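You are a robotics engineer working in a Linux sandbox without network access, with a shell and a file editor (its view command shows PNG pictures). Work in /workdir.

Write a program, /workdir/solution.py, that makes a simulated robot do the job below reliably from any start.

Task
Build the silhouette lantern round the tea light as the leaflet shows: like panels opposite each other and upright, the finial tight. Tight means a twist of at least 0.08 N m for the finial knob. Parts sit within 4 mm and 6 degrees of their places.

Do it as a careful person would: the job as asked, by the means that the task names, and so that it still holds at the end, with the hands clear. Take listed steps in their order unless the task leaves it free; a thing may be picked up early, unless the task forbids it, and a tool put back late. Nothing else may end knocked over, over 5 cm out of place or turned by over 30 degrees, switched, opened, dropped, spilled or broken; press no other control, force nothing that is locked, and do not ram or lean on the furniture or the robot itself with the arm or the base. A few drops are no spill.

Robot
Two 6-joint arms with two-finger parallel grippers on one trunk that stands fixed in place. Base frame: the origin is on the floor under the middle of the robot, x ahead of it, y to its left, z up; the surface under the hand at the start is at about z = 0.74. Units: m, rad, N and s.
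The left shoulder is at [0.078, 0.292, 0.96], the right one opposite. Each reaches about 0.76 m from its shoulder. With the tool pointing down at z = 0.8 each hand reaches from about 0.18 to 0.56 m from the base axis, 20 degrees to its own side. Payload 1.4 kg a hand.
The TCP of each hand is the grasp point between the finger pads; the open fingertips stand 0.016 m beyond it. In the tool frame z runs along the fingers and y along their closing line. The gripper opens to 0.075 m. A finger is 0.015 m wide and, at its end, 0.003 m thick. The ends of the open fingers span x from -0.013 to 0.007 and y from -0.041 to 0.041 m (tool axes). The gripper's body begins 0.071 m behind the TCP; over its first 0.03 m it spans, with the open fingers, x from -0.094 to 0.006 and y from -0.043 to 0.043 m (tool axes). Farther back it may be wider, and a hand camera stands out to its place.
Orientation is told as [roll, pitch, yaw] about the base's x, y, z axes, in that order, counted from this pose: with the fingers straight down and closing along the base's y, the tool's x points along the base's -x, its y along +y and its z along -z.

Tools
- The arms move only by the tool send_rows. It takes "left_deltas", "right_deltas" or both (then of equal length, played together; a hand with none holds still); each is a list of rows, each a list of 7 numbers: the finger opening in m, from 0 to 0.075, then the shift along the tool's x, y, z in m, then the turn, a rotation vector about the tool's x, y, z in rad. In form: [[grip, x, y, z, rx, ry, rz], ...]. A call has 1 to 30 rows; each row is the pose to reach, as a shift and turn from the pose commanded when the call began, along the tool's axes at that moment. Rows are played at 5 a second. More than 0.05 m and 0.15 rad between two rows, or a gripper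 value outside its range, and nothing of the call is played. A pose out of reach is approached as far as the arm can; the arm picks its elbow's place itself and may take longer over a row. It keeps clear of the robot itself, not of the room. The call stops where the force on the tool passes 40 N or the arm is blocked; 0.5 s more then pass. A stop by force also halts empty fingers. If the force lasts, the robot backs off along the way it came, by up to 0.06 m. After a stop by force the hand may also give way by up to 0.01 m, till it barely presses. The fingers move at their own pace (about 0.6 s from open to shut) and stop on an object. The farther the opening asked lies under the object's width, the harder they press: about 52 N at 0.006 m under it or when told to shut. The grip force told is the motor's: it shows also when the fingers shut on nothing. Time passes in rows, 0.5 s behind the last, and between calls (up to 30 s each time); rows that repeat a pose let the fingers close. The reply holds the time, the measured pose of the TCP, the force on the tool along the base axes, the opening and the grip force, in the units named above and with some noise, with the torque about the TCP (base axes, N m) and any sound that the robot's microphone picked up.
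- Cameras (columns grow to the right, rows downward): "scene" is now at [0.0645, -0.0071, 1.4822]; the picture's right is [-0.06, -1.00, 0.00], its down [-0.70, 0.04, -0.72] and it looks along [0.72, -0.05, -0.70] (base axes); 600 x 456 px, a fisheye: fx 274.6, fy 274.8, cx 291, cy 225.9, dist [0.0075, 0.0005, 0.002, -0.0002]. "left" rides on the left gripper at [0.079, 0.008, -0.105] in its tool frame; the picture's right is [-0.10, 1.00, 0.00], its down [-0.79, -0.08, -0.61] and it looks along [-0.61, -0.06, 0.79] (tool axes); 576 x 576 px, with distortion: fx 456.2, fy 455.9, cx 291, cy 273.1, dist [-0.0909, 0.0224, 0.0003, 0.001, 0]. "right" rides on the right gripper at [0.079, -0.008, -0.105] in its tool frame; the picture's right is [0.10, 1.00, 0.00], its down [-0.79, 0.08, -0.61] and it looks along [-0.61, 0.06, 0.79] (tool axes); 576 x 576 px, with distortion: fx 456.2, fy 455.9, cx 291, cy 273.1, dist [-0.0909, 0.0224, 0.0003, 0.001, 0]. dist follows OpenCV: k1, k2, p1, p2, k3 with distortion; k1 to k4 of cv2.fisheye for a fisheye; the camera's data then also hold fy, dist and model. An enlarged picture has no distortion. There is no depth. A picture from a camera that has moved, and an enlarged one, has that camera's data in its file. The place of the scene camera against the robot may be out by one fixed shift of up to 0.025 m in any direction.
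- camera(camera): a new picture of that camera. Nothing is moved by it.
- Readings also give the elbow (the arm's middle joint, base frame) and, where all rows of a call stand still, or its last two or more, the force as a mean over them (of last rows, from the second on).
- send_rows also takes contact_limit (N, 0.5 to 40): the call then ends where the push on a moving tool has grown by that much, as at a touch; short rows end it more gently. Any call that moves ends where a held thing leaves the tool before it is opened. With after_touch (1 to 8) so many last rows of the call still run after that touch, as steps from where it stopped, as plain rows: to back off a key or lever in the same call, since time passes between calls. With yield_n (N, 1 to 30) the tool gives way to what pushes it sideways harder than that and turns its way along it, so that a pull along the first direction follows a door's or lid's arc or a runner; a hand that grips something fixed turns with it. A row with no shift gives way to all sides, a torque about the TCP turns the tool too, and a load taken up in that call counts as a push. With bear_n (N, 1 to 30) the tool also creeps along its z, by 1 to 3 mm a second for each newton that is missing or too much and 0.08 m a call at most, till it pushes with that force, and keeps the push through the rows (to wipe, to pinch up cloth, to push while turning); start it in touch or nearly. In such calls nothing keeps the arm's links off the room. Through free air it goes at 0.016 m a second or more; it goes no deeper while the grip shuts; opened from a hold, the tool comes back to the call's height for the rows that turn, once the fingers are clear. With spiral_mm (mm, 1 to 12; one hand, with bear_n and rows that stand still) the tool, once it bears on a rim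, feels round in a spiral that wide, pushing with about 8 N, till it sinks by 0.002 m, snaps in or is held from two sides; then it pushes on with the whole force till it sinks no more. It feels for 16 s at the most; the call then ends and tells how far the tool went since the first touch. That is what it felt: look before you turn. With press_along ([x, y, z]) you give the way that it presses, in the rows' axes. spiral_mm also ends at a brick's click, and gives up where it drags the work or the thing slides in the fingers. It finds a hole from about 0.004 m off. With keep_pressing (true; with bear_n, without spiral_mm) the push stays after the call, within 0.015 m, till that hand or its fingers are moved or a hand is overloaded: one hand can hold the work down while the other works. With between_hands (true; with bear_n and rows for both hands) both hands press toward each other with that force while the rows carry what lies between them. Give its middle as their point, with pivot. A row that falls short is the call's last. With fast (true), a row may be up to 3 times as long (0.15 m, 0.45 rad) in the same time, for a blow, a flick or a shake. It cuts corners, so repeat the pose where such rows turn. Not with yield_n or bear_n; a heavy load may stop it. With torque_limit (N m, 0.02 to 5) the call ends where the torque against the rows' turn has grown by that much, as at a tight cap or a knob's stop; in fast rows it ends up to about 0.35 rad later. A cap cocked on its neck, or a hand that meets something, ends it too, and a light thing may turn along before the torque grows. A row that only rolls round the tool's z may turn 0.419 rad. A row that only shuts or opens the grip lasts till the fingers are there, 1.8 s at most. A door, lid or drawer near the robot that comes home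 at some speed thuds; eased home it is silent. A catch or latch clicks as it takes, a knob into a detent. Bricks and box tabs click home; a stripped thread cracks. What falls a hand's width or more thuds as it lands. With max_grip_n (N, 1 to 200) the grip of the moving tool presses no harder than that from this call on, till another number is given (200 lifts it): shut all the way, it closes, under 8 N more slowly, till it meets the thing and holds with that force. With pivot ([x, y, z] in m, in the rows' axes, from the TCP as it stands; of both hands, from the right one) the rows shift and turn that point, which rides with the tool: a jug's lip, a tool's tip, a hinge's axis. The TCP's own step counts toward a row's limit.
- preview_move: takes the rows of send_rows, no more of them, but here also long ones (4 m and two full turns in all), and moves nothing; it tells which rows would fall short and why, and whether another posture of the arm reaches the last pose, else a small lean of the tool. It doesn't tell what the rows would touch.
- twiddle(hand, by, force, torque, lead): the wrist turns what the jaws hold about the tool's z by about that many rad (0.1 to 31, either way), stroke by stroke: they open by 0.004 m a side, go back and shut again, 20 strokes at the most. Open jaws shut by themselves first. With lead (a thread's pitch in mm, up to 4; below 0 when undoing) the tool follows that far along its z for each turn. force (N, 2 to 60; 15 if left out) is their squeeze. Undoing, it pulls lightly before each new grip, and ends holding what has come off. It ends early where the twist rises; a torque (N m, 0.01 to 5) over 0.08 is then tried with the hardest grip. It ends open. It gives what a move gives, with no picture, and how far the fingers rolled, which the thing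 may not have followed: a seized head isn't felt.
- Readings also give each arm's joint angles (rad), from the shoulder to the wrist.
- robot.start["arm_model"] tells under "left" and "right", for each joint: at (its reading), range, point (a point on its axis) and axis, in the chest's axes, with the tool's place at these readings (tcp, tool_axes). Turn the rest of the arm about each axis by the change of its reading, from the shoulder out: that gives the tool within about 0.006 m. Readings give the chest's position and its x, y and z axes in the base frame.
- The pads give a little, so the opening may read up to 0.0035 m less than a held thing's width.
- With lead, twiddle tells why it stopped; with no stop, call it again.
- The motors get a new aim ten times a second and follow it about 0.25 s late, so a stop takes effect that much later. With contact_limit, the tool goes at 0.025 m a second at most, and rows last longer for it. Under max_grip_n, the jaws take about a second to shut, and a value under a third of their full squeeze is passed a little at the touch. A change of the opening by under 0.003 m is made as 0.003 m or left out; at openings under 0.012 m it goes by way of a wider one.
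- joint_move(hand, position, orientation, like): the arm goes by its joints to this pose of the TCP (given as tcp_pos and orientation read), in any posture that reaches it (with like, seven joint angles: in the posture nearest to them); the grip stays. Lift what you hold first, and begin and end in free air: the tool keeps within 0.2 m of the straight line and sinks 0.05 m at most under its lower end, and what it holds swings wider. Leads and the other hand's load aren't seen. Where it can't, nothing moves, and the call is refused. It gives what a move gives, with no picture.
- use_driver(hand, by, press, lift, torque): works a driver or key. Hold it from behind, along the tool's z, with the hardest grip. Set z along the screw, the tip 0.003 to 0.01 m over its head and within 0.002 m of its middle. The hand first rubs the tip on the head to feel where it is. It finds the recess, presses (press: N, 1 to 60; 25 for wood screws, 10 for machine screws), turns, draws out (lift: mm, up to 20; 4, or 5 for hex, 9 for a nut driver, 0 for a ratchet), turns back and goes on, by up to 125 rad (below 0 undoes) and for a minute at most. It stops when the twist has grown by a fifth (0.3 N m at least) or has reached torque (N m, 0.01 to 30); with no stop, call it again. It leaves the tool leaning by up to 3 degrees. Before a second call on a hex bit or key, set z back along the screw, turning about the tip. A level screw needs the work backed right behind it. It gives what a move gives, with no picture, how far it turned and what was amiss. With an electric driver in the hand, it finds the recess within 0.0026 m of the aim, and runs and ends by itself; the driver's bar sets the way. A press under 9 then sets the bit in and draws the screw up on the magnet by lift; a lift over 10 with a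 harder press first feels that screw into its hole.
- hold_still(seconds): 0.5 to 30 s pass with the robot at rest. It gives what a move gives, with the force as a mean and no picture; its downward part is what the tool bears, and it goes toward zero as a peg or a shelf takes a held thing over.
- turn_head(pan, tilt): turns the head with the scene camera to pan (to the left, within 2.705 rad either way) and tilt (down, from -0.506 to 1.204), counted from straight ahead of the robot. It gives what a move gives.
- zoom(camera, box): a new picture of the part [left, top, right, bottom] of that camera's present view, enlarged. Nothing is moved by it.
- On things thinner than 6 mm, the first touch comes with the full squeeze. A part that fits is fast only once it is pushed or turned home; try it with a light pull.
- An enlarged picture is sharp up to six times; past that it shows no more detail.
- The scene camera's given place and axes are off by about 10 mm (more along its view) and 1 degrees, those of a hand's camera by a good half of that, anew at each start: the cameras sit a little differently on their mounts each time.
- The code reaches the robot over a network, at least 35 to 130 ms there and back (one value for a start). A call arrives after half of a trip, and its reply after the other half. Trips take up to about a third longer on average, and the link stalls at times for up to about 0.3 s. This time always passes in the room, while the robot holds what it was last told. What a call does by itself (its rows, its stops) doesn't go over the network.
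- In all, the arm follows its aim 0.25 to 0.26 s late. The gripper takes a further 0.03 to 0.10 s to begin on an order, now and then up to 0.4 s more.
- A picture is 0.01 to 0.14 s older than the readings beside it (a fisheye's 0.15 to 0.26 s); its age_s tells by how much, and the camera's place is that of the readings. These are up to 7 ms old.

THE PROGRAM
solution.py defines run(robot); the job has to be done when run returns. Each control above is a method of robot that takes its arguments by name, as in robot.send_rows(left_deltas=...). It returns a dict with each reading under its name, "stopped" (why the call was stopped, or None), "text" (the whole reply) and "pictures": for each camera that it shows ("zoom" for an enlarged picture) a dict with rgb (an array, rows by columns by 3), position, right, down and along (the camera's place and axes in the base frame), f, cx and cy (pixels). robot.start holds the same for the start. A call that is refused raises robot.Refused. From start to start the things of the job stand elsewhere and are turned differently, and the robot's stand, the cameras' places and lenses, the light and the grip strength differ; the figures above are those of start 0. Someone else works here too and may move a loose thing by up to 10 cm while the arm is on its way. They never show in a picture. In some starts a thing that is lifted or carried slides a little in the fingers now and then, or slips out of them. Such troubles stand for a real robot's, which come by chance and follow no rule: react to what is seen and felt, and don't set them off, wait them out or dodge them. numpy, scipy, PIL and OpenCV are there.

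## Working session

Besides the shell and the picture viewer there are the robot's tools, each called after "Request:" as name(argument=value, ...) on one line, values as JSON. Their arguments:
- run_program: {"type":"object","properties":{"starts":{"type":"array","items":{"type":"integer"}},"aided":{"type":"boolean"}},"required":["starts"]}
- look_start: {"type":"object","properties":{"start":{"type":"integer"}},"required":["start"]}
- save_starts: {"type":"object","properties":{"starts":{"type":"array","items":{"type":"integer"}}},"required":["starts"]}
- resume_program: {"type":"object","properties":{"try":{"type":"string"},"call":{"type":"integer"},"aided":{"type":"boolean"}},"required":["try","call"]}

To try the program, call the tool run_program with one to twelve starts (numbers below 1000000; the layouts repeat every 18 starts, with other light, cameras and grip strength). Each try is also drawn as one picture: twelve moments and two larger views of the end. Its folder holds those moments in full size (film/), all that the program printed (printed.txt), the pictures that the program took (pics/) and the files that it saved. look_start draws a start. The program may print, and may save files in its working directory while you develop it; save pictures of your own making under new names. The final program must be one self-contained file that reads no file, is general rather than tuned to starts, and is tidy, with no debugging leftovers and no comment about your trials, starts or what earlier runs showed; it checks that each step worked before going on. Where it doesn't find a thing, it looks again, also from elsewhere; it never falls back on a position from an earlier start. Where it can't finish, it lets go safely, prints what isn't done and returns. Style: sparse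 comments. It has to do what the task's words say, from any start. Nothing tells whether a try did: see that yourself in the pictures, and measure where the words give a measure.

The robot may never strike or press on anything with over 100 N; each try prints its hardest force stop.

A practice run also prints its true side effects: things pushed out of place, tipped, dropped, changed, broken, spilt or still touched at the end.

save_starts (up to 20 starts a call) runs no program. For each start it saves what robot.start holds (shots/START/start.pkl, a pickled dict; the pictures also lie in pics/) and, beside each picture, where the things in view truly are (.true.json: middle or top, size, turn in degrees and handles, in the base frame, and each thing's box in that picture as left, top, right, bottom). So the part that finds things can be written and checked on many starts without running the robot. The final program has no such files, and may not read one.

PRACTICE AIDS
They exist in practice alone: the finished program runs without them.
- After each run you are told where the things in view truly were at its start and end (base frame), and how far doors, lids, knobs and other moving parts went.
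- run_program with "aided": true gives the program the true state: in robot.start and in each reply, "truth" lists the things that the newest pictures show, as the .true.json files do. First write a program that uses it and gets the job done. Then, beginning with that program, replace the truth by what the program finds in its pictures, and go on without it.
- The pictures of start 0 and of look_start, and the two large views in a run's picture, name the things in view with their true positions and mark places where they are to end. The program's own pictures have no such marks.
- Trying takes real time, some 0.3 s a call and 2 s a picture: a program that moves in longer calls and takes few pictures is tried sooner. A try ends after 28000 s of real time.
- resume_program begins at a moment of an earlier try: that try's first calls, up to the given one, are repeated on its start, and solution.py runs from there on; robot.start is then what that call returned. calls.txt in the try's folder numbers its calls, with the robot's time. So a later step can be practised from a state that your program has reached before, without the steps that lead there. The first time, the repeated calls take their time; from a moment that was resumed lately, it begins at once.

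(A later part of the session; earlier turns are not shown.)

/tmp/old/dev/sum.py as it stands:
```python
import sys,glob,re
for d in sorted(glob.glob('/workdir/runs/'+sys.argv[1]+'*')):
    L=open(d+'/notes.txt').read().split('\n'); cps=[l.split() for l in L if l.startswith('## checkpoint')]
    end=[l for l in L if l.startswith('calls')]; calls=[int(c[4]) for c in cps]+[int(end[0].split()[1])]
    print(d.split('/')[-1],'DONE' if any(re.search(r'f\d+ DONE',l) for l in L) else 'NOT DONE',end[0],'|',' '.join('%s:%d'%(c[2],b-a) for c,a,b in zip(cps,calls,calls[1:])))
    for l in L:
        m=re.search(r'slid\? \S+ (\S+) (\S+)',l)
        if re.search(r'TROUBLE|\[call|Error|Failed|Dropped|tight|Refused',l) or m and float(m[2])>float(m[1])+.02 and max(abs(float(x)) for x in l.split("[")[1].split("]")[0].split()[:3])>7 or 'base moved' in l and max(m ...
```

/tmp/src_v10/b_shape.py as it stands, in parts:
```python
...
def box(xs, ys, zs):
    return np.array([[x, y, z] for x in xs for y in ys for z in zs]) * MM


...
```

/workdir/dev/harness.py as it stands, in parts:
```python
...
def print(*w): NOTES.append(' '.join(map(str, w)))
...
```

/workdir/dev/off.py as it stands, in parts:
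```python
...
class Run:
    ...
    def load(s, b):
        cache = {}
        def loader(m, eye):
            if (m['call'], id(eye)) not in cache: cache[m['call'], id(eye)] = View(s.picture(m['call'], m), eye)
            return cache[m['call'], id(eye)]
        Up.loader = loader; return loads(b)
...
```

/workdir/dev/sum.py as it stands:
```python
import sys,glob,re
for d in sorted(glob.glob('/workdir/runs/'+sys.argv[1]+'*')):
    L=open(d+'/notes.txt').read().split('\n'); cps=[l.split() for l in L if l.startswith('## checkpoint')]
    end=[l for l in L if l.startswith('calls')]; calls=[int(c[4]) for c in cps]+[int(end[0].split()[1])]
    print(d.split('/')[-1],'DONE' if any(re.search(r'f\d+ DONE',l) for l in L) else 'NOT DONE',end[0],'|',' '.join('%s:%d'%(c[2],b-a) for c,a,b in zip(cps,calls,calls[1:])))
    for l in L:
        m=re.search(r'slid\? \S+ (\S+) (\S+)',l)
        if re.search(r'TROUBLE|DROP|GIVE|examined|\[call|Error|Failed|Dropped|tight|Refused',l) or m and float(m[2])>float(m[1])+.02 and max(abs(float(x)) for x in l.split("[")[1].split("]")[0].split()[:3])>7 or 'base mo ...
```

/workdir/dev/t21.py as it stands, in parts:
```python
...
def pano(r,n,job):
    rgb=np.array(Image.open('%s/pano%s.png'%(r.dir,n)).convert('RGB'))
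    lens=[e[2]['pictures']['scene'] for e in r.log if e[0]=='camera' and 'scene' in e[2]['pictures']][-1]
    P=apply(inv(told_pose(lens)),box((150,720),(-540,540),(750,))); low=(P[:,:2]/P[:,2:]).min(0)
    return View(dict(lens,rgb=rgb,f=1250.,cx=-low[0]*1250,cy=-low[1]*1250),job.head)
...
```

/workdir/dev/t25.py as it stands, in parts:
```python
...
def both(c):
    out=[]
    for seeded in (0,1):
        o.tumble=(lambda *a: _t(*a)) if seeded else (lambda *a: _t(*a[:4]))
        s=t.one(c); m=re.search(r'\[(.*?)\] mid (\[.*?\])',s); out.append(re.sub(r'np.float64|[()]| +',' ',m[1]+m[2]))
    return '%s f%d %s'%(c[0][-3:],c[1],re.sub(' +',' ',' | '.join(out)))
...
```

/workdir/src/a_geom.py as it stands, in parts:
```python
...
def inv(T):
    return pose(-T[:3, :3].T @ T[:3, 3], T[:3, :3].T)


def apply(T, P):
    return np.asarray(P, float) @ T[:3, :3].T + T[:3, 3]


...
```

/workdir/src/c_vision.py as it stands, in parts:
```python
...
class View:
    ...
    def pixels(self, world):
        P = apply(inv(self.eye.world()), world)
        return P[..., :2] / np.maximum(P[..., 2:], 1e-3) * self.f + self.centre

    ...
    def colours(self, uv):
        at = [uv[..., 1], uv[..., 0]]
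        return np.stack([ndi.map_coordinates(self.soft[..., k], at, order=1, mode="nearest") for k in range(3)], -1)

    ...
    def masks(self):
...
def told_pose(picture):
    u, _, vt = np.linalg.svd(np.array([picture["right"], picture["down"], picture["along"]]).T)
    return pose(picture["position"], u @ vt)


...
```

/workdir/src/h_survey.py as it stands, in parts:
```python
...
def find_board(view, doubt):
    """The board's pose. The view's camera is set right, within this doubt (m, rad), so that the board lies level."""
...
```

Request:
run_program(starts=[212,213,214,215,216,217])

```text
start 212: the program ran to its end; ended at 1279 s after 719 calls; force stops 0; side effects: none; picture: runs/046_start212/film.png
truly, at the start (base frame, m): battery tea light middle [0.258, 0.208, 0.766], turned -112.0 degrees; corner post middle [0.427, 0.247, 0.803], turned -90.0 degrees; corner post middle [0.427, 0.202, 0.803], turned -90.0 degrees; corner post middle [0.427, 0.157, 0.803], turned -90.0 degrees; corner post middle [0.427, 0.112, 0.803], turned -90.0 degrees; fir tree panel middle [0.455, -0.17, 0.792], turned -90.0 degrees; butterfly panel middle [0.455, -0.27, 0.792], turned -90.0 degrees; fir tree panel middle [0.365, -0.27, 0.792], turned -90.0 degrees; butterfly panel middle [0.365, -0.17, 0.792], turned -90.0 degrees; lantern roof middle [0.267, -0.21, 0.776], turned -90.0 degrees; finial knob middle [0.385, 0.178, 0.764], turned -88.0 degrees; lantern base middle [0.372, -0.02, 0.765], turned -90.0 degrees; green job board middle [0.342, -0.02, 0.756], turned -90.0 degrees; lantern leaflet middle [0.64, -0.038, 0.873], turned -93.0 degrees
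truly, at the end (base frame, m): corner post middle [0.408, -0.056, 0.809], turned -1.0 degrees; corner post middle [0.408, 0.016, 0.809], turned 89.0 degrees; corner post middle [0.336, -0.056, 0.809], turned 179.0 degrees; corner post middle [0.336, 0.016, 0.809], turned -90.0 degrees; fir tree panel middle [0.336, -0.019, 0.818], turned -91.0 degrees; lantern roof middle [0.372, -0.019, 0.883], turned 0.0 degrees; finial knob middle [0.372, -0.019, 0.92], turned -123.0 degrees; pendant box middle [0.372, -0.71, 0.749], turned -86.0 degrees; wax tin middle [0.462, -0.71, 0.748], turned -90.0 degrees
 717 f411 DONE 1268.5

start 213: the program ran to its end; ended at 22 s after 42 calls; force stops 0; side effects: none; picture: runs/046_start213/film.png
truly, at the start (base frame, m): battery tea light middle [0.36, 0.136, 0.766], turned 162.0 degrees; corner post middle [0.427, 0.198, 0.803], turned -90.0 degrees; corner post middle [0.427, 0.153, 0.803], turned -90.0 degrees; corner post middle [0.427, 0.108, 0.803], turned -90.0 degrees; corner post middle [0.427, 0.063, 0.803], turned -90.0 degrees; fir tree panel middle [0.455, -0.22, 0.792], turned -90.0 degrees; butterfly panel middle [0.455, -0.32, 0.792], turned -90.0 degrees; fir tree panel middle [0.365, -0.32, 0.792], turned -90.0 degrees; butterfly panel middle [0.365, -0.22, 0.792], turned -90.0 degrees; lantern roof middle [0.287, -0.234, 0.776], turned 78.0 degrees; finial knob middle [0.365, 0.08, 0.764], turned 95.0 degrees; lantern base middle [0.372, -0.07, 0.765], turned -90.0 degrees; green job board middle [0.342, -0.07, 0.756], turned -90.0 degrees; lantern leaflet middle [0.646, -0.162, 0.873], turned -99.0 degrees
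truly, at the end (base frame, m): battery tea light middle [0.36, 0.136, 0.766], turned 162.0 degrees; corner post middle [0.427, 0.198, 0.803], turned -90.0 degrees; corner post middle [0.427, 0.153, 0.803], turned -90.0 degrees; corner post middle [0.427, 0.108, 0.803], turned -90.0 degrees; corner post middle [0.427, 0.063, 0.803], turned -90.0 degrees; fir tree panel middle [0.455, -0.22, 0.792], turned -90.0 degrees; butterfly panel middle [0.455, -0.32, 0.792], turned -90.0 degrees; fir tree panel middle [0.365, -0.32, 0.792], turned -90.0 degrees; butterfly panel middle [0.365, -0.22, 0.792], turned -90.0 degrees; lantern roof middle [0.287, -0.234, 0.776], turned 78.0 degrees; finial knob middle [0.365, 0.08, 0.764], turned 95.0 degrees; pendant box middle [0.372, -0.76, 0.749], turned -86.0 degrees; wax tin middle [0.462, -0.76, 0.748], turned -90.0 degrees
  ~~~~~~~~~~~^^
  File "solution.py", line 2476, in prepare
    self.first_survey()
    ~~~~~~~~~~~~~~~~~^^
  File "solution.py", line 1606, in first_survey
    raise Failed("the board, the leaflet or the base isn't to be seen")
<run_path>.Failed: the board, the leaflet or the base isn't to be seen

start 214: the program ran to its end; ended at 1329 s after 747 calls; force stops 0; side effects: none; picture: runs/046_start214/film.png
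truly, at the start (base frame, m): battery tea light middle [0.355, 0.118, 0.766], turned -174.0 degrees; corner post middle [0.527, 0.248, 0.803], turned -90.0 degrees; corner post middle [0.527, 0.203, 0.803], turned -90.0 degrees; corner post middle [0.527, 0.158, 0.803], turned -90.0 degrees; corner post middle [0.527, 0.113, 0.803], turned -90.0 degrees; fir tree panel middle [0.555, -0.17, 0.792], turned -90.0 degrees; butterfly panel middle [0.555, -0.27, 0.792], turned -90.0 degrees; fir tree panel middle [0.465, -0.27, 0.792], turned -90.0 degrees; butterfly panel middle [0.465, -0.17, 0.792], turned -90.0 degrees; lantern roof middle [0.389, -0.175, 0.776], turned 174.0 degrees; finial knob middle [0.394, 0.24, 0.764], turned 71.0 degrees; pendant box middle [0.472, -0.71, 0.749], turned -86.0 degrees; wax tin middle [0.562, -0.71, 0.748], turned -90.0 degrees
truly, at the end (base frame, m): corner post middle [0.435, -0.055, 0.809], turned 0.0 degrees; corner post middle [0.435, 0.017, 0.809], turned -91.0 degrees; fir tree panel middle [0.435, -0.019, 0.818], turned -90.0 degrees; lantern roof middle [0.472, -0.019, 0.883], turned -180.0 degrees; finial knob middle [0.472, -0.019, 0.92], turned 168.0 degrees; pendant box middle [0.472, -0.71, 0.749], turned -86.0 degrees
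 745 f451 DONE 1318.6

start 215: the program ran to its end; ended at 1333 s after 743 calls; force stops 0; side effects: none; picture: runs/046_start215/film.png
truly, at the start (base frame, m): battery tea light middle [0.279, 0.329, 0.766], turned 41.0 degrees; corner post middle [0.427, 0.298, 0.803], turned -90.0 degrees; corner post middle [0.427, 0.253, 0.803], turned -90.0 degrees; corner post middle [0.427, 0.208, 0.803], turned -90.0 degrees; corner post middle [0.427, 0.163, 0.803], turned -90.0 degrees; fir tree panel middle [0.455, -0.12, 0.792], turned -90.0 degrees; butterfly panel middle [0.455, -0.22, 0.792], turned -90.0 degrees; fir tree panel middle [0.365, -0.22, 0.792], turned -90.0 degrees; butterfly panel middle [0.365, -0.12, 0.792], turned -90.0 degrees; lantern roof middle [0.291, -0.186, 0.776], turned 87.0 degrees; finial knob middle [0.232, 0.023, 0.764], turned 174.0 degrees; lantern base middle [0.372, 0.03, 0.765], turned -90.0 degrees; green job board middle [0.342, 0.03, 0.756], turned -90.0 degrees; pendant box middle [0.372, -0.66, 0.749], turned -86.0 degrees; wax tin middle [0.462, -0.66, 0.748], turned -90.0 degrees
truly, at the end (base frame, m): battery tea light middle [0.372, 0.03, 0.792], turned -96.0 degrees; corner post middle [0.407, -0.006, 0.809], turned 179.0 degrees; corner post middle [0.408, 0.066, 0.809], turned 179.0 degrees; corner post middle [0.335, -0.005, 0.809], turned 89.0 degrees; corner post middle [0.336, 0.067, 0.809], turned -91.0 degrees; fir tree panel middle [0.336, 0.031, 0.818], turned -91.0 degrees; butterfly panel middle [0.371, -0.006, 0.818], turned 179.0 degrees; lantern roof middle [0.372, 0.031, 0.883], turned -1.0 degrees; finial knob middle [0.372, 0.031, 0.92], turned -117.0 degrees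; pendant box middle [0.372, -0.66, 0.749], turned -86.0 degrees; wax tin middle [0.462, -0.66, 0.748], turned -90.0 degrees
 741 f423 DONE 1321.9

start 216: the program ran to its end; ended at 1240 s after 703 calls; force stops 0; side effects: none; picture: runs/046_start216/film.png
truly, at the start (base frame, m): battery tea light middle [0.37, 0.319, 0.766], turned 70.0 degrees; corner post middle [0.427, 0.298, 0.803], turned -90.0 degrees; corner post middle [0.427, 0.253, 0.803], turned -90.0 degrees; corner post middle [0.427, 0.208, 0.803], turned -90.0 degrees; corner post middle [0.427, 0.163, 0.803], turned -90.0 degrees; fir tree panel middle [0.455, -0.12, 0.792], turned -90.0 degrees; butterfly panel middle [0.455, -0.22, 0.792], turned -90.0 degrees; fir tree panel middle [0.365, -0.22, 0.792], turned -90.0 degrees; butterfly panel middle [0.365, -0.12, 0.792], turned -90.0 degrees; lantern roof middle [0.279, -0.175, 0.776], turned 60.0 degrees; finial knob middle [0.251, 0.195, 0.764], turned 125.0 degrees; lantern base middle [0.372, 0.03, 0.765], turned -90.0 degrees; green job board middle [0.342, 0.03, 0.756], turned -90.0 degrees; pendant box middle [0.372, -0.66, 0.749], turned -86.0 degrees; wax tin middle [0.462, -0.66, 0.748], turned -90.0 degrees; lantern leaflet middle [0.639, 0.001, 0.873], turned -82.0 degrees
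truly, at the end (base frame, m): battery tea light middle [0.372, 0.03, 0.792], turned -156.0 degrees; corner post middle [0.408, -0.006, 0.809], turned 179.0 degrees; corner post middle [0.408, 0.066, 0.809], turned 180.0 degrees; corner post middle [0.336, -0.006, 0.809], turned 89.0 degrees; corner post middle [0.336, 0.066, 0.809], turned -90.0 degrees; fir tree panel middle [0.336, 0.031, 0.818], turned -91.0 degrees; butterfly panel middle [0.371, -0.006, 0.818], turned 179.0 degrees; lantern roof middle [0.371, 0.03, 0.883], turned 90.0 degrees; finial knob middle [0.371, 0.03, 0.92], turned 143.0 degrees; pendant box middle [0.372, -0.66, 0.749], turned -86.0 degrees; wax tin middle [0.462, -0.66, 0.748], turned -90.0 degrees
 701 f385 DONE 1228.6

start 217: the program ran to its end; ended at 1302 s after 725 calls; force stops 0; side effects: none; picture: runs/046_start217/film.png
truly, at the start (base frame, m): battery tea light middle [0.335, 0.122, 0.766], turned 175.0 degrees; corner post middle [0.477, 0.297, 0.803], turned -90.0 degrees; corner post middle [0.477, 0.252, 0.803], turned -90.0 degrees; corner post middle [0.477, 0.207, 0.803], turned -90.0 degrees; corner post middle [0.477, 0.162, 0.803], turned -90.0 degrees; fir tree panel middle [0.505, -0.12, 0.792], turned -90.0 degrees; butterfly panel middle [0.505, -0.22, 0.792], turned -90.0 degrees; fir tree panel middle [0.415, -0.22, 0.792], turned -90.0 degrees; butterfly panel middle [0.415, -0.12, 0.792], turned -90.0 degrees; lantern roof middle [0.316, -0.115, 0.776], turned 6.0 degrees; finial knob middle [0.283, 0.01, 0.764], turned 174.0 degrees; pendant box middle [0.422, -0.66, 0.749], turned -86.0 degrees; wax tin middle [0.512, -0.66, 0.748], turned -90.0 degrees
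truly, at the end (base frame, m): corner post middle [0.458, -0.006, 0.809], turned -1.0 degrees; corner post middle [0.385, -0.006, 0.809], turned 89.0 degrees; corner post middle [0.386, 0.066, 0.809], turned -1.0 degrees; fir tree panel middle [0.386, 0.03, 0.818], turned -91.0 degrees; butterfly panel middle [0.421, -0.006, 0.818], turned 179.0 degrees; lantern roof middle [0.422, 0.029, 0.883], turned 0.0 degrees; finial knob middle [0.422, 0.029, 0.92], turned -145.0 degrees; pendant box middle [0.422, -0.66, 0.749], turned -86.0 degrees; wax tin middle [0.512, -0.66, 0.748], turned -90.0 degrees
 723 f411 DONE 1291.4
```

```bash
cd /workdir && export OMP_NUM_THREADS=1 PYTHONPATH=/workdir; head -8 runs/046_start213/notes.txt | cut -c1-150; ls runs/046_start213; python3 dev/sum.py 046 | sed 's/np.float64//g' | grep -vE "tight" | cut -c1-150; python3 - <<'E'
from PIL import Image
import glob
f=sorted(glob.glob('/workdir/runs/046_start213/pano*.png'))[0]; i=Image.open(f); i.resize((i.width*2//3,i.height*2//3)).save('/tmp/a.png')
E
```

```text
  12 f0 found base 0.43 [0. 0. 0.]
  22 f0 found base 0.43 [0. 0. 0.]
  32 f0 found base 0.43 [0. 0. 0.]
  42 f0 found base 0.43 [0. 0. 0.]
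Traceback (most recent call last):
  File "solution.py", line 2621, in run
    dev_main(rec)
    ~~~~~~~~^^^^^
calls.txt
film
film.png
log.pkl
notes.txt
pano12.png
pano22.png
pano32.png
pano42.png
pics
printed.txt
solution.py
046_start212 DONE calls 719 cpu 247 fits 411 | 0:28 1:38 2:36 3:33 4:37 5:54 6:46 7:39 8:34 9:17 9+:32 9++:46 10:29 10+:188
      62 f24 DROPS [[5, 0, 0.23823709644824653], [9, 1, 0.28715875348429076], [10, 1, 0.17293943545656354]]
     245 f119 DROPPED panel 1 7
     410 f231 TROUBLE the roof isn't where it was
     430 f237 examined roof [(0.89), (0.83)] [ -68.9 -261.9  -25.8] 1.0
     439 f238 DROPPED roof 8 30
     441 f238 TROUBLE the roof has slipped out of the fingers
     475 f244 examined roof [(0.8), (0.8)] [ -35.7 -235.1  -18.8] 0.99
     512 f267 DROPPED finial 2 17
     514 f267 TROUBLE the finial has slipped out of the fingers
     540 f272 examined finial [(0.92), (0.86)] [ 13.8 189.5 -26.4] 1.0
046_start213 NOT DONE calls 42 cpu 15 fits 0 | 
        raise Failed("the board, the leaflet or the base isn't to be seen")
    <run_path>.Failed: the board, the leaflet or the base isn't to be seen
046_start214 DONE calls 747 cpu 255 fits 451 | 0:28 1:38 2:34 3:36 4:33 5:56 5+:30 6:40 7:38 8:42 9:28 9+:37 10:29 10+:216
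      62 f24 DROPS [[5, 1, 0.7677045519013638], [9, 1, 0.2612355613720395], [10, 1, 0.650036051079667]]
     243 f110 DROPPED panel 3 4
     252 f117 slid? strayed 0.57 0.64 [ -0.2   4.4 -20.4] [-0.1 -0.  -0.4 -3.5  2.9  1.8]
     270 f139 TROUBLE a pose is out of reach
     446 f257 DROPPED roof 5 20
     448 f257 TROUBLE the roof has slipped out of the fingers
     472 f261 examined roof [(0.46), (0.75)] [ -60.5 -125.4  -16.5] 0.99
       [call 512 send_rows] None | heard: thud
     512 f277 DROPPED finial 18 28
     514 f277 TROUBLE the finial has slipped out of the fingers
     538 f281 examined finial [(0.93), (0.87)] [  8.2  83.9 -26.1] 1.0
046_start215 DONE calls 743 cpu 238 fits 423 | 0:26 1:33 2:32 3:33 4:38 5:53 6:39 7:50 8:28 8+:55 9:28 9+:44 10:28 10+:194
      62 f24 DROPS [[8, 0, 0.40913801535522476], [9, 1, 0.4585093417708682], [10, 0, 0.7406739019279213]]
     374 f213 DROPPED panel 2 7
     376 f213 TROUBLE the panel has slipped out of the fingers
     402 f218 examined panel [(0.99), (0.93)] [  -7.9 -151.5  -25.9] 0.99
       [call 458 send_rows] None | heard: thud
     458 f251 DROPPED roof 11 24
     460 f251 TROUBLE the roof has slipped out of the fingers
     487 f257 examined roof [(0.3), (0.8)] [-17.9 -88.5  -4. ] 0.99
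     530 f280 DROPPED finial 6 9
     532 f280 TROUBLE the finial has slipped out of the fingers
     559 f285 examined finial [(0.89), (0.85)] [-143.5   -5.1  -26.7] 1.0
046_start216 DONE calls 703 cpu 219 fits 385 | 0:25 1:35 2:33 3:34 4:35 5:60 6:42 7:45 8:38 9:27 9+:44 10:31 10+:192
      62 f24 DROPS [[5, 0, 0.32111244972906783], [9, 0, 0.39568965668988787], [10, 1, 0.6222745113305894]]
     234 f113 DROPPED panel 2 7
     418 f238 DROPPED roof 3 9
     420 f238 TROUBLE the roof has slipped out of the fingers
     447 f244 examined roof [(0.85), (0.79)] [ -87.6 -203.6  -24.9] 1.0
       [call 492 send_rows] None | heard: thud
     492 f267 DROPPED finial 14 24
     494 f267 TROUBLE the finial has slipped out of the fingers
     517 f272 examined finial [(0.9), (0.83)] [ -4.6 242.8 -26.5] 1.0
046_start217 DONE calls 725 cpu 237 fits 411 | 0:33 1:43 2:34 3:37 4:33 5:51 6:45 7:41 8:37 9:29 9+:30 9++:36 10:29 10+:184
      63 f24 DROPS [[8, 0, 0.6732416215476673], [9, 1, 0.35273603719265806], [10, 0, 0.39508039718301335]]
     388 f215 DROPPED panel 4 7
     394 f221 slid? strayed 0.59 0.66 [  5.   -1.1 -17.3] [-1.5 -0.2 -1.6 -1.4  4.3 -0.1]
       [call 426 send_rows] None | heard: thud
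     426 f243 DROPPED roof 8 23
     428 f243 TROUBLE the roof has slipped out of the fingers
     453 f247 examined roof [(0.81), (0.75)] [ -66.7 -149.2  -24.5] 1.0
       [call 460 send_rows] stopped in row 5 (right hand): the held thing left the tool; the commanded pose is now the measured one | stopped in row 5
     460 f248 TROUBLE the roof has slipped out of the fingers
     485 f253 examined roof [(0.83), (0.77)] [ -67.2 -147.5  -25.2] 1.0
     522 f272 DROPPED finial 3 9
     524 f272 TROUBLE the finial has slipped out of the fingers
     550 f276 examined finial [(0.95), (0.89)] [-135.1  -20.4  -26.9] 1.0
```

View /tmp/a.png

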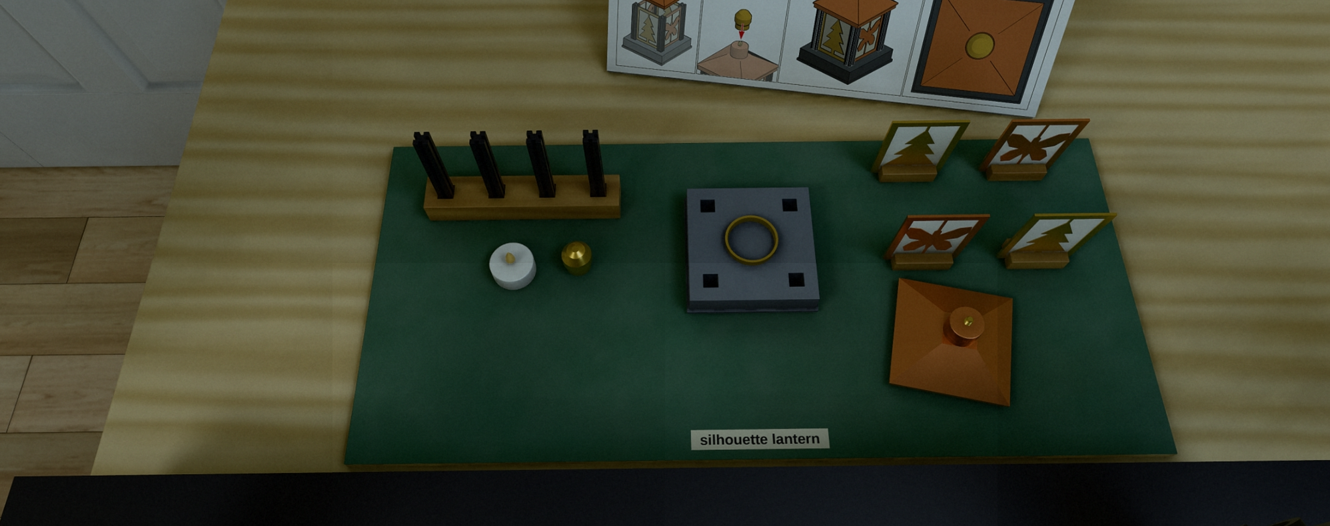

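```bash
cd /workdir && export OMP_NUM_THREADS=1 PYTHONPATH=/workdir; cat > dev/t26.py <<'E'
from dev.off import *
import re, multiprocessing as mp
np.set_printoptions(precision=2,suppress=True,linewidth=200)
BASES={0:(.372,.03),9:(.372,.03),17:(.372,.03),1:(.422,.03),2:(.472,.03),6:(.472,.03),3:(.372,.08),5:(.372,.08),4:(.372,-.07),15:(.372,-.07),7:(.422,-.12),8:(.372,-.02),14:(.372,-.02),10:(.472,-.07),12:(.472,-.07),11:(.422,-.07),13:(.422,-.02),16:(.472,-.02)}
def first(d):
    try: log=pickle.load(open(d+'/log.pkl','rb'))['log']
    except Exception: return None
    ps=sorted(glob.glob(d+'/pano*.png'),key=lambda f:int(re.findall(r'pano(\d+)',f)[0]))
    if not ps or int(re.findall(r'pano(\d+)',ps[0])[0])>14: return None
    rgb=np.array(Image.open(ps[0]).convert('RGB'))
    lens=[e[2]['pictures']['scene'] for e in log if e[0]=='camera' and 'scene' in e[2]['pictures']][0]
    P=apply(inv(told_pose(lens)),box((150,720),(-540,540),(750,))); low=(P[:,:2]/P[:,2:]).min(0)
    return dict(lens,rgb=rgb,f=1250.,cx=-low[0]*1250,cy=-low[1]*1250)
def runs(): return list({re.findall(r'start(\d+)',d)[0]:d for d in sorted(glob.glob('/workdir/runs/*')) if glob.glob(d+'/pano1[0-4].png')}.values())
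def one(d):
    p=first(d)
    if p is None: return None
    view=View(p); board=find_board(view,0.015); c=view.soft**2
    def col(P):
        x=np.median(view.colours(view.pixels(P))**2,0); return [x[0]/x[1],x[2]/x[1],x[1]]
    g=np.median(c[view.masks['green']],0)
    return int(re.findall(r'start(\d+)',d)[0]),[g[0]/g[1],g[2]/g[1],g[1]],col(apply(board,box((30,),(-40,-35,35,40),(26,)))),col(apply(board,box((-165,-170),range(-300,300,20),(-9,))+[.34,0,0]*np.array([0,0,0]))),col(apply(board,box(range(-100,100,10),(-390,390),(-9,))))
if __name__=='__main__':
    with mp.Pool(2) as P: R=[r for r in P.map(one,runs()) if r]
    pickle.dump(R,open('/tmp/cols.pkl','wb')); A=np.array([[r[0],*r[1],*r[2],*r[4]] for r in R]); print(len(A),'start | board r b g | base r b g | table r b g')
    print(np.percentile(A[:,1:],[0,5,50,95,100],axis=0)); print(A[np.argsort(A[:,4])][[0,1,2,3,-3,-2,-1]])
    for k in (0,1,2): print('base/board',np.percentile(A[:,4+k]/A[:,1+k],[0,5,50,95,100]),'table/board',np.percentile(A[:,7+k]/A[:,1+k],[0,5,50,95,100]))
E
timeout 570 python3 dev/t26.py
```

```text
100 start | board r b g | base r b g | table r b g
[[  0.5    0.6   50.35   0.83   0.93  56.68   1.05   0.55 103.63]
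 [  0.56   0.65  54.71   0.9    0.97  62.31   1.14   0.6  108.53]
 [  0.6    0.71  61.98   0.95   1.02  71.74   1.19   0.63 122.06]
 [  0.66   0.76  72.93   1.     1.06  84.73   1.26   0.67 137.58]
 [  0.7    0.79  87.21   1.06   1.11  90.07   1.32   0.71 157.12]]
[[213.     0.5    0.76  50.35   0.83   1.11  62.34   1.05   0.71 103.63]
 [127.     0.54   0.79  65.01   0.86   1.09  70.95   1.12   0.68 126.1 ]
 [ 78.     0.55   0.75  61.28   0.87   1.06  64.07   1.11   0.66 116.01]
 [ 99.     0.56   0.69  61.92   0.89   1.03  66.22   1.16   0.62 121.33]
 [ 88.     0.7    0.64  69.49   1.04   0.95  74.59   1.29   0.6  135.54]
 [101.     0.66   0.62  56.64   1.06   0.94  66.62   1.3    0.58 112.91]
 [203.     0.68   0.6   57.4    1.06   0.93  71.37   1.32   0.55 110.32]]
base/board [1.47 1.5  1.58 1.65 1.67] table/board [1.8  1.88 1.98 2.08 2.16]
base/board [1.34 1.38 1.44 1.5  1.55] table/board [0.86 0.87 0.9  0.94 0.96]
base/board [0.97 1.01 1.16 1.28 1.36] table/board [1.8  1.83 1.95 2.03 2.07]
```

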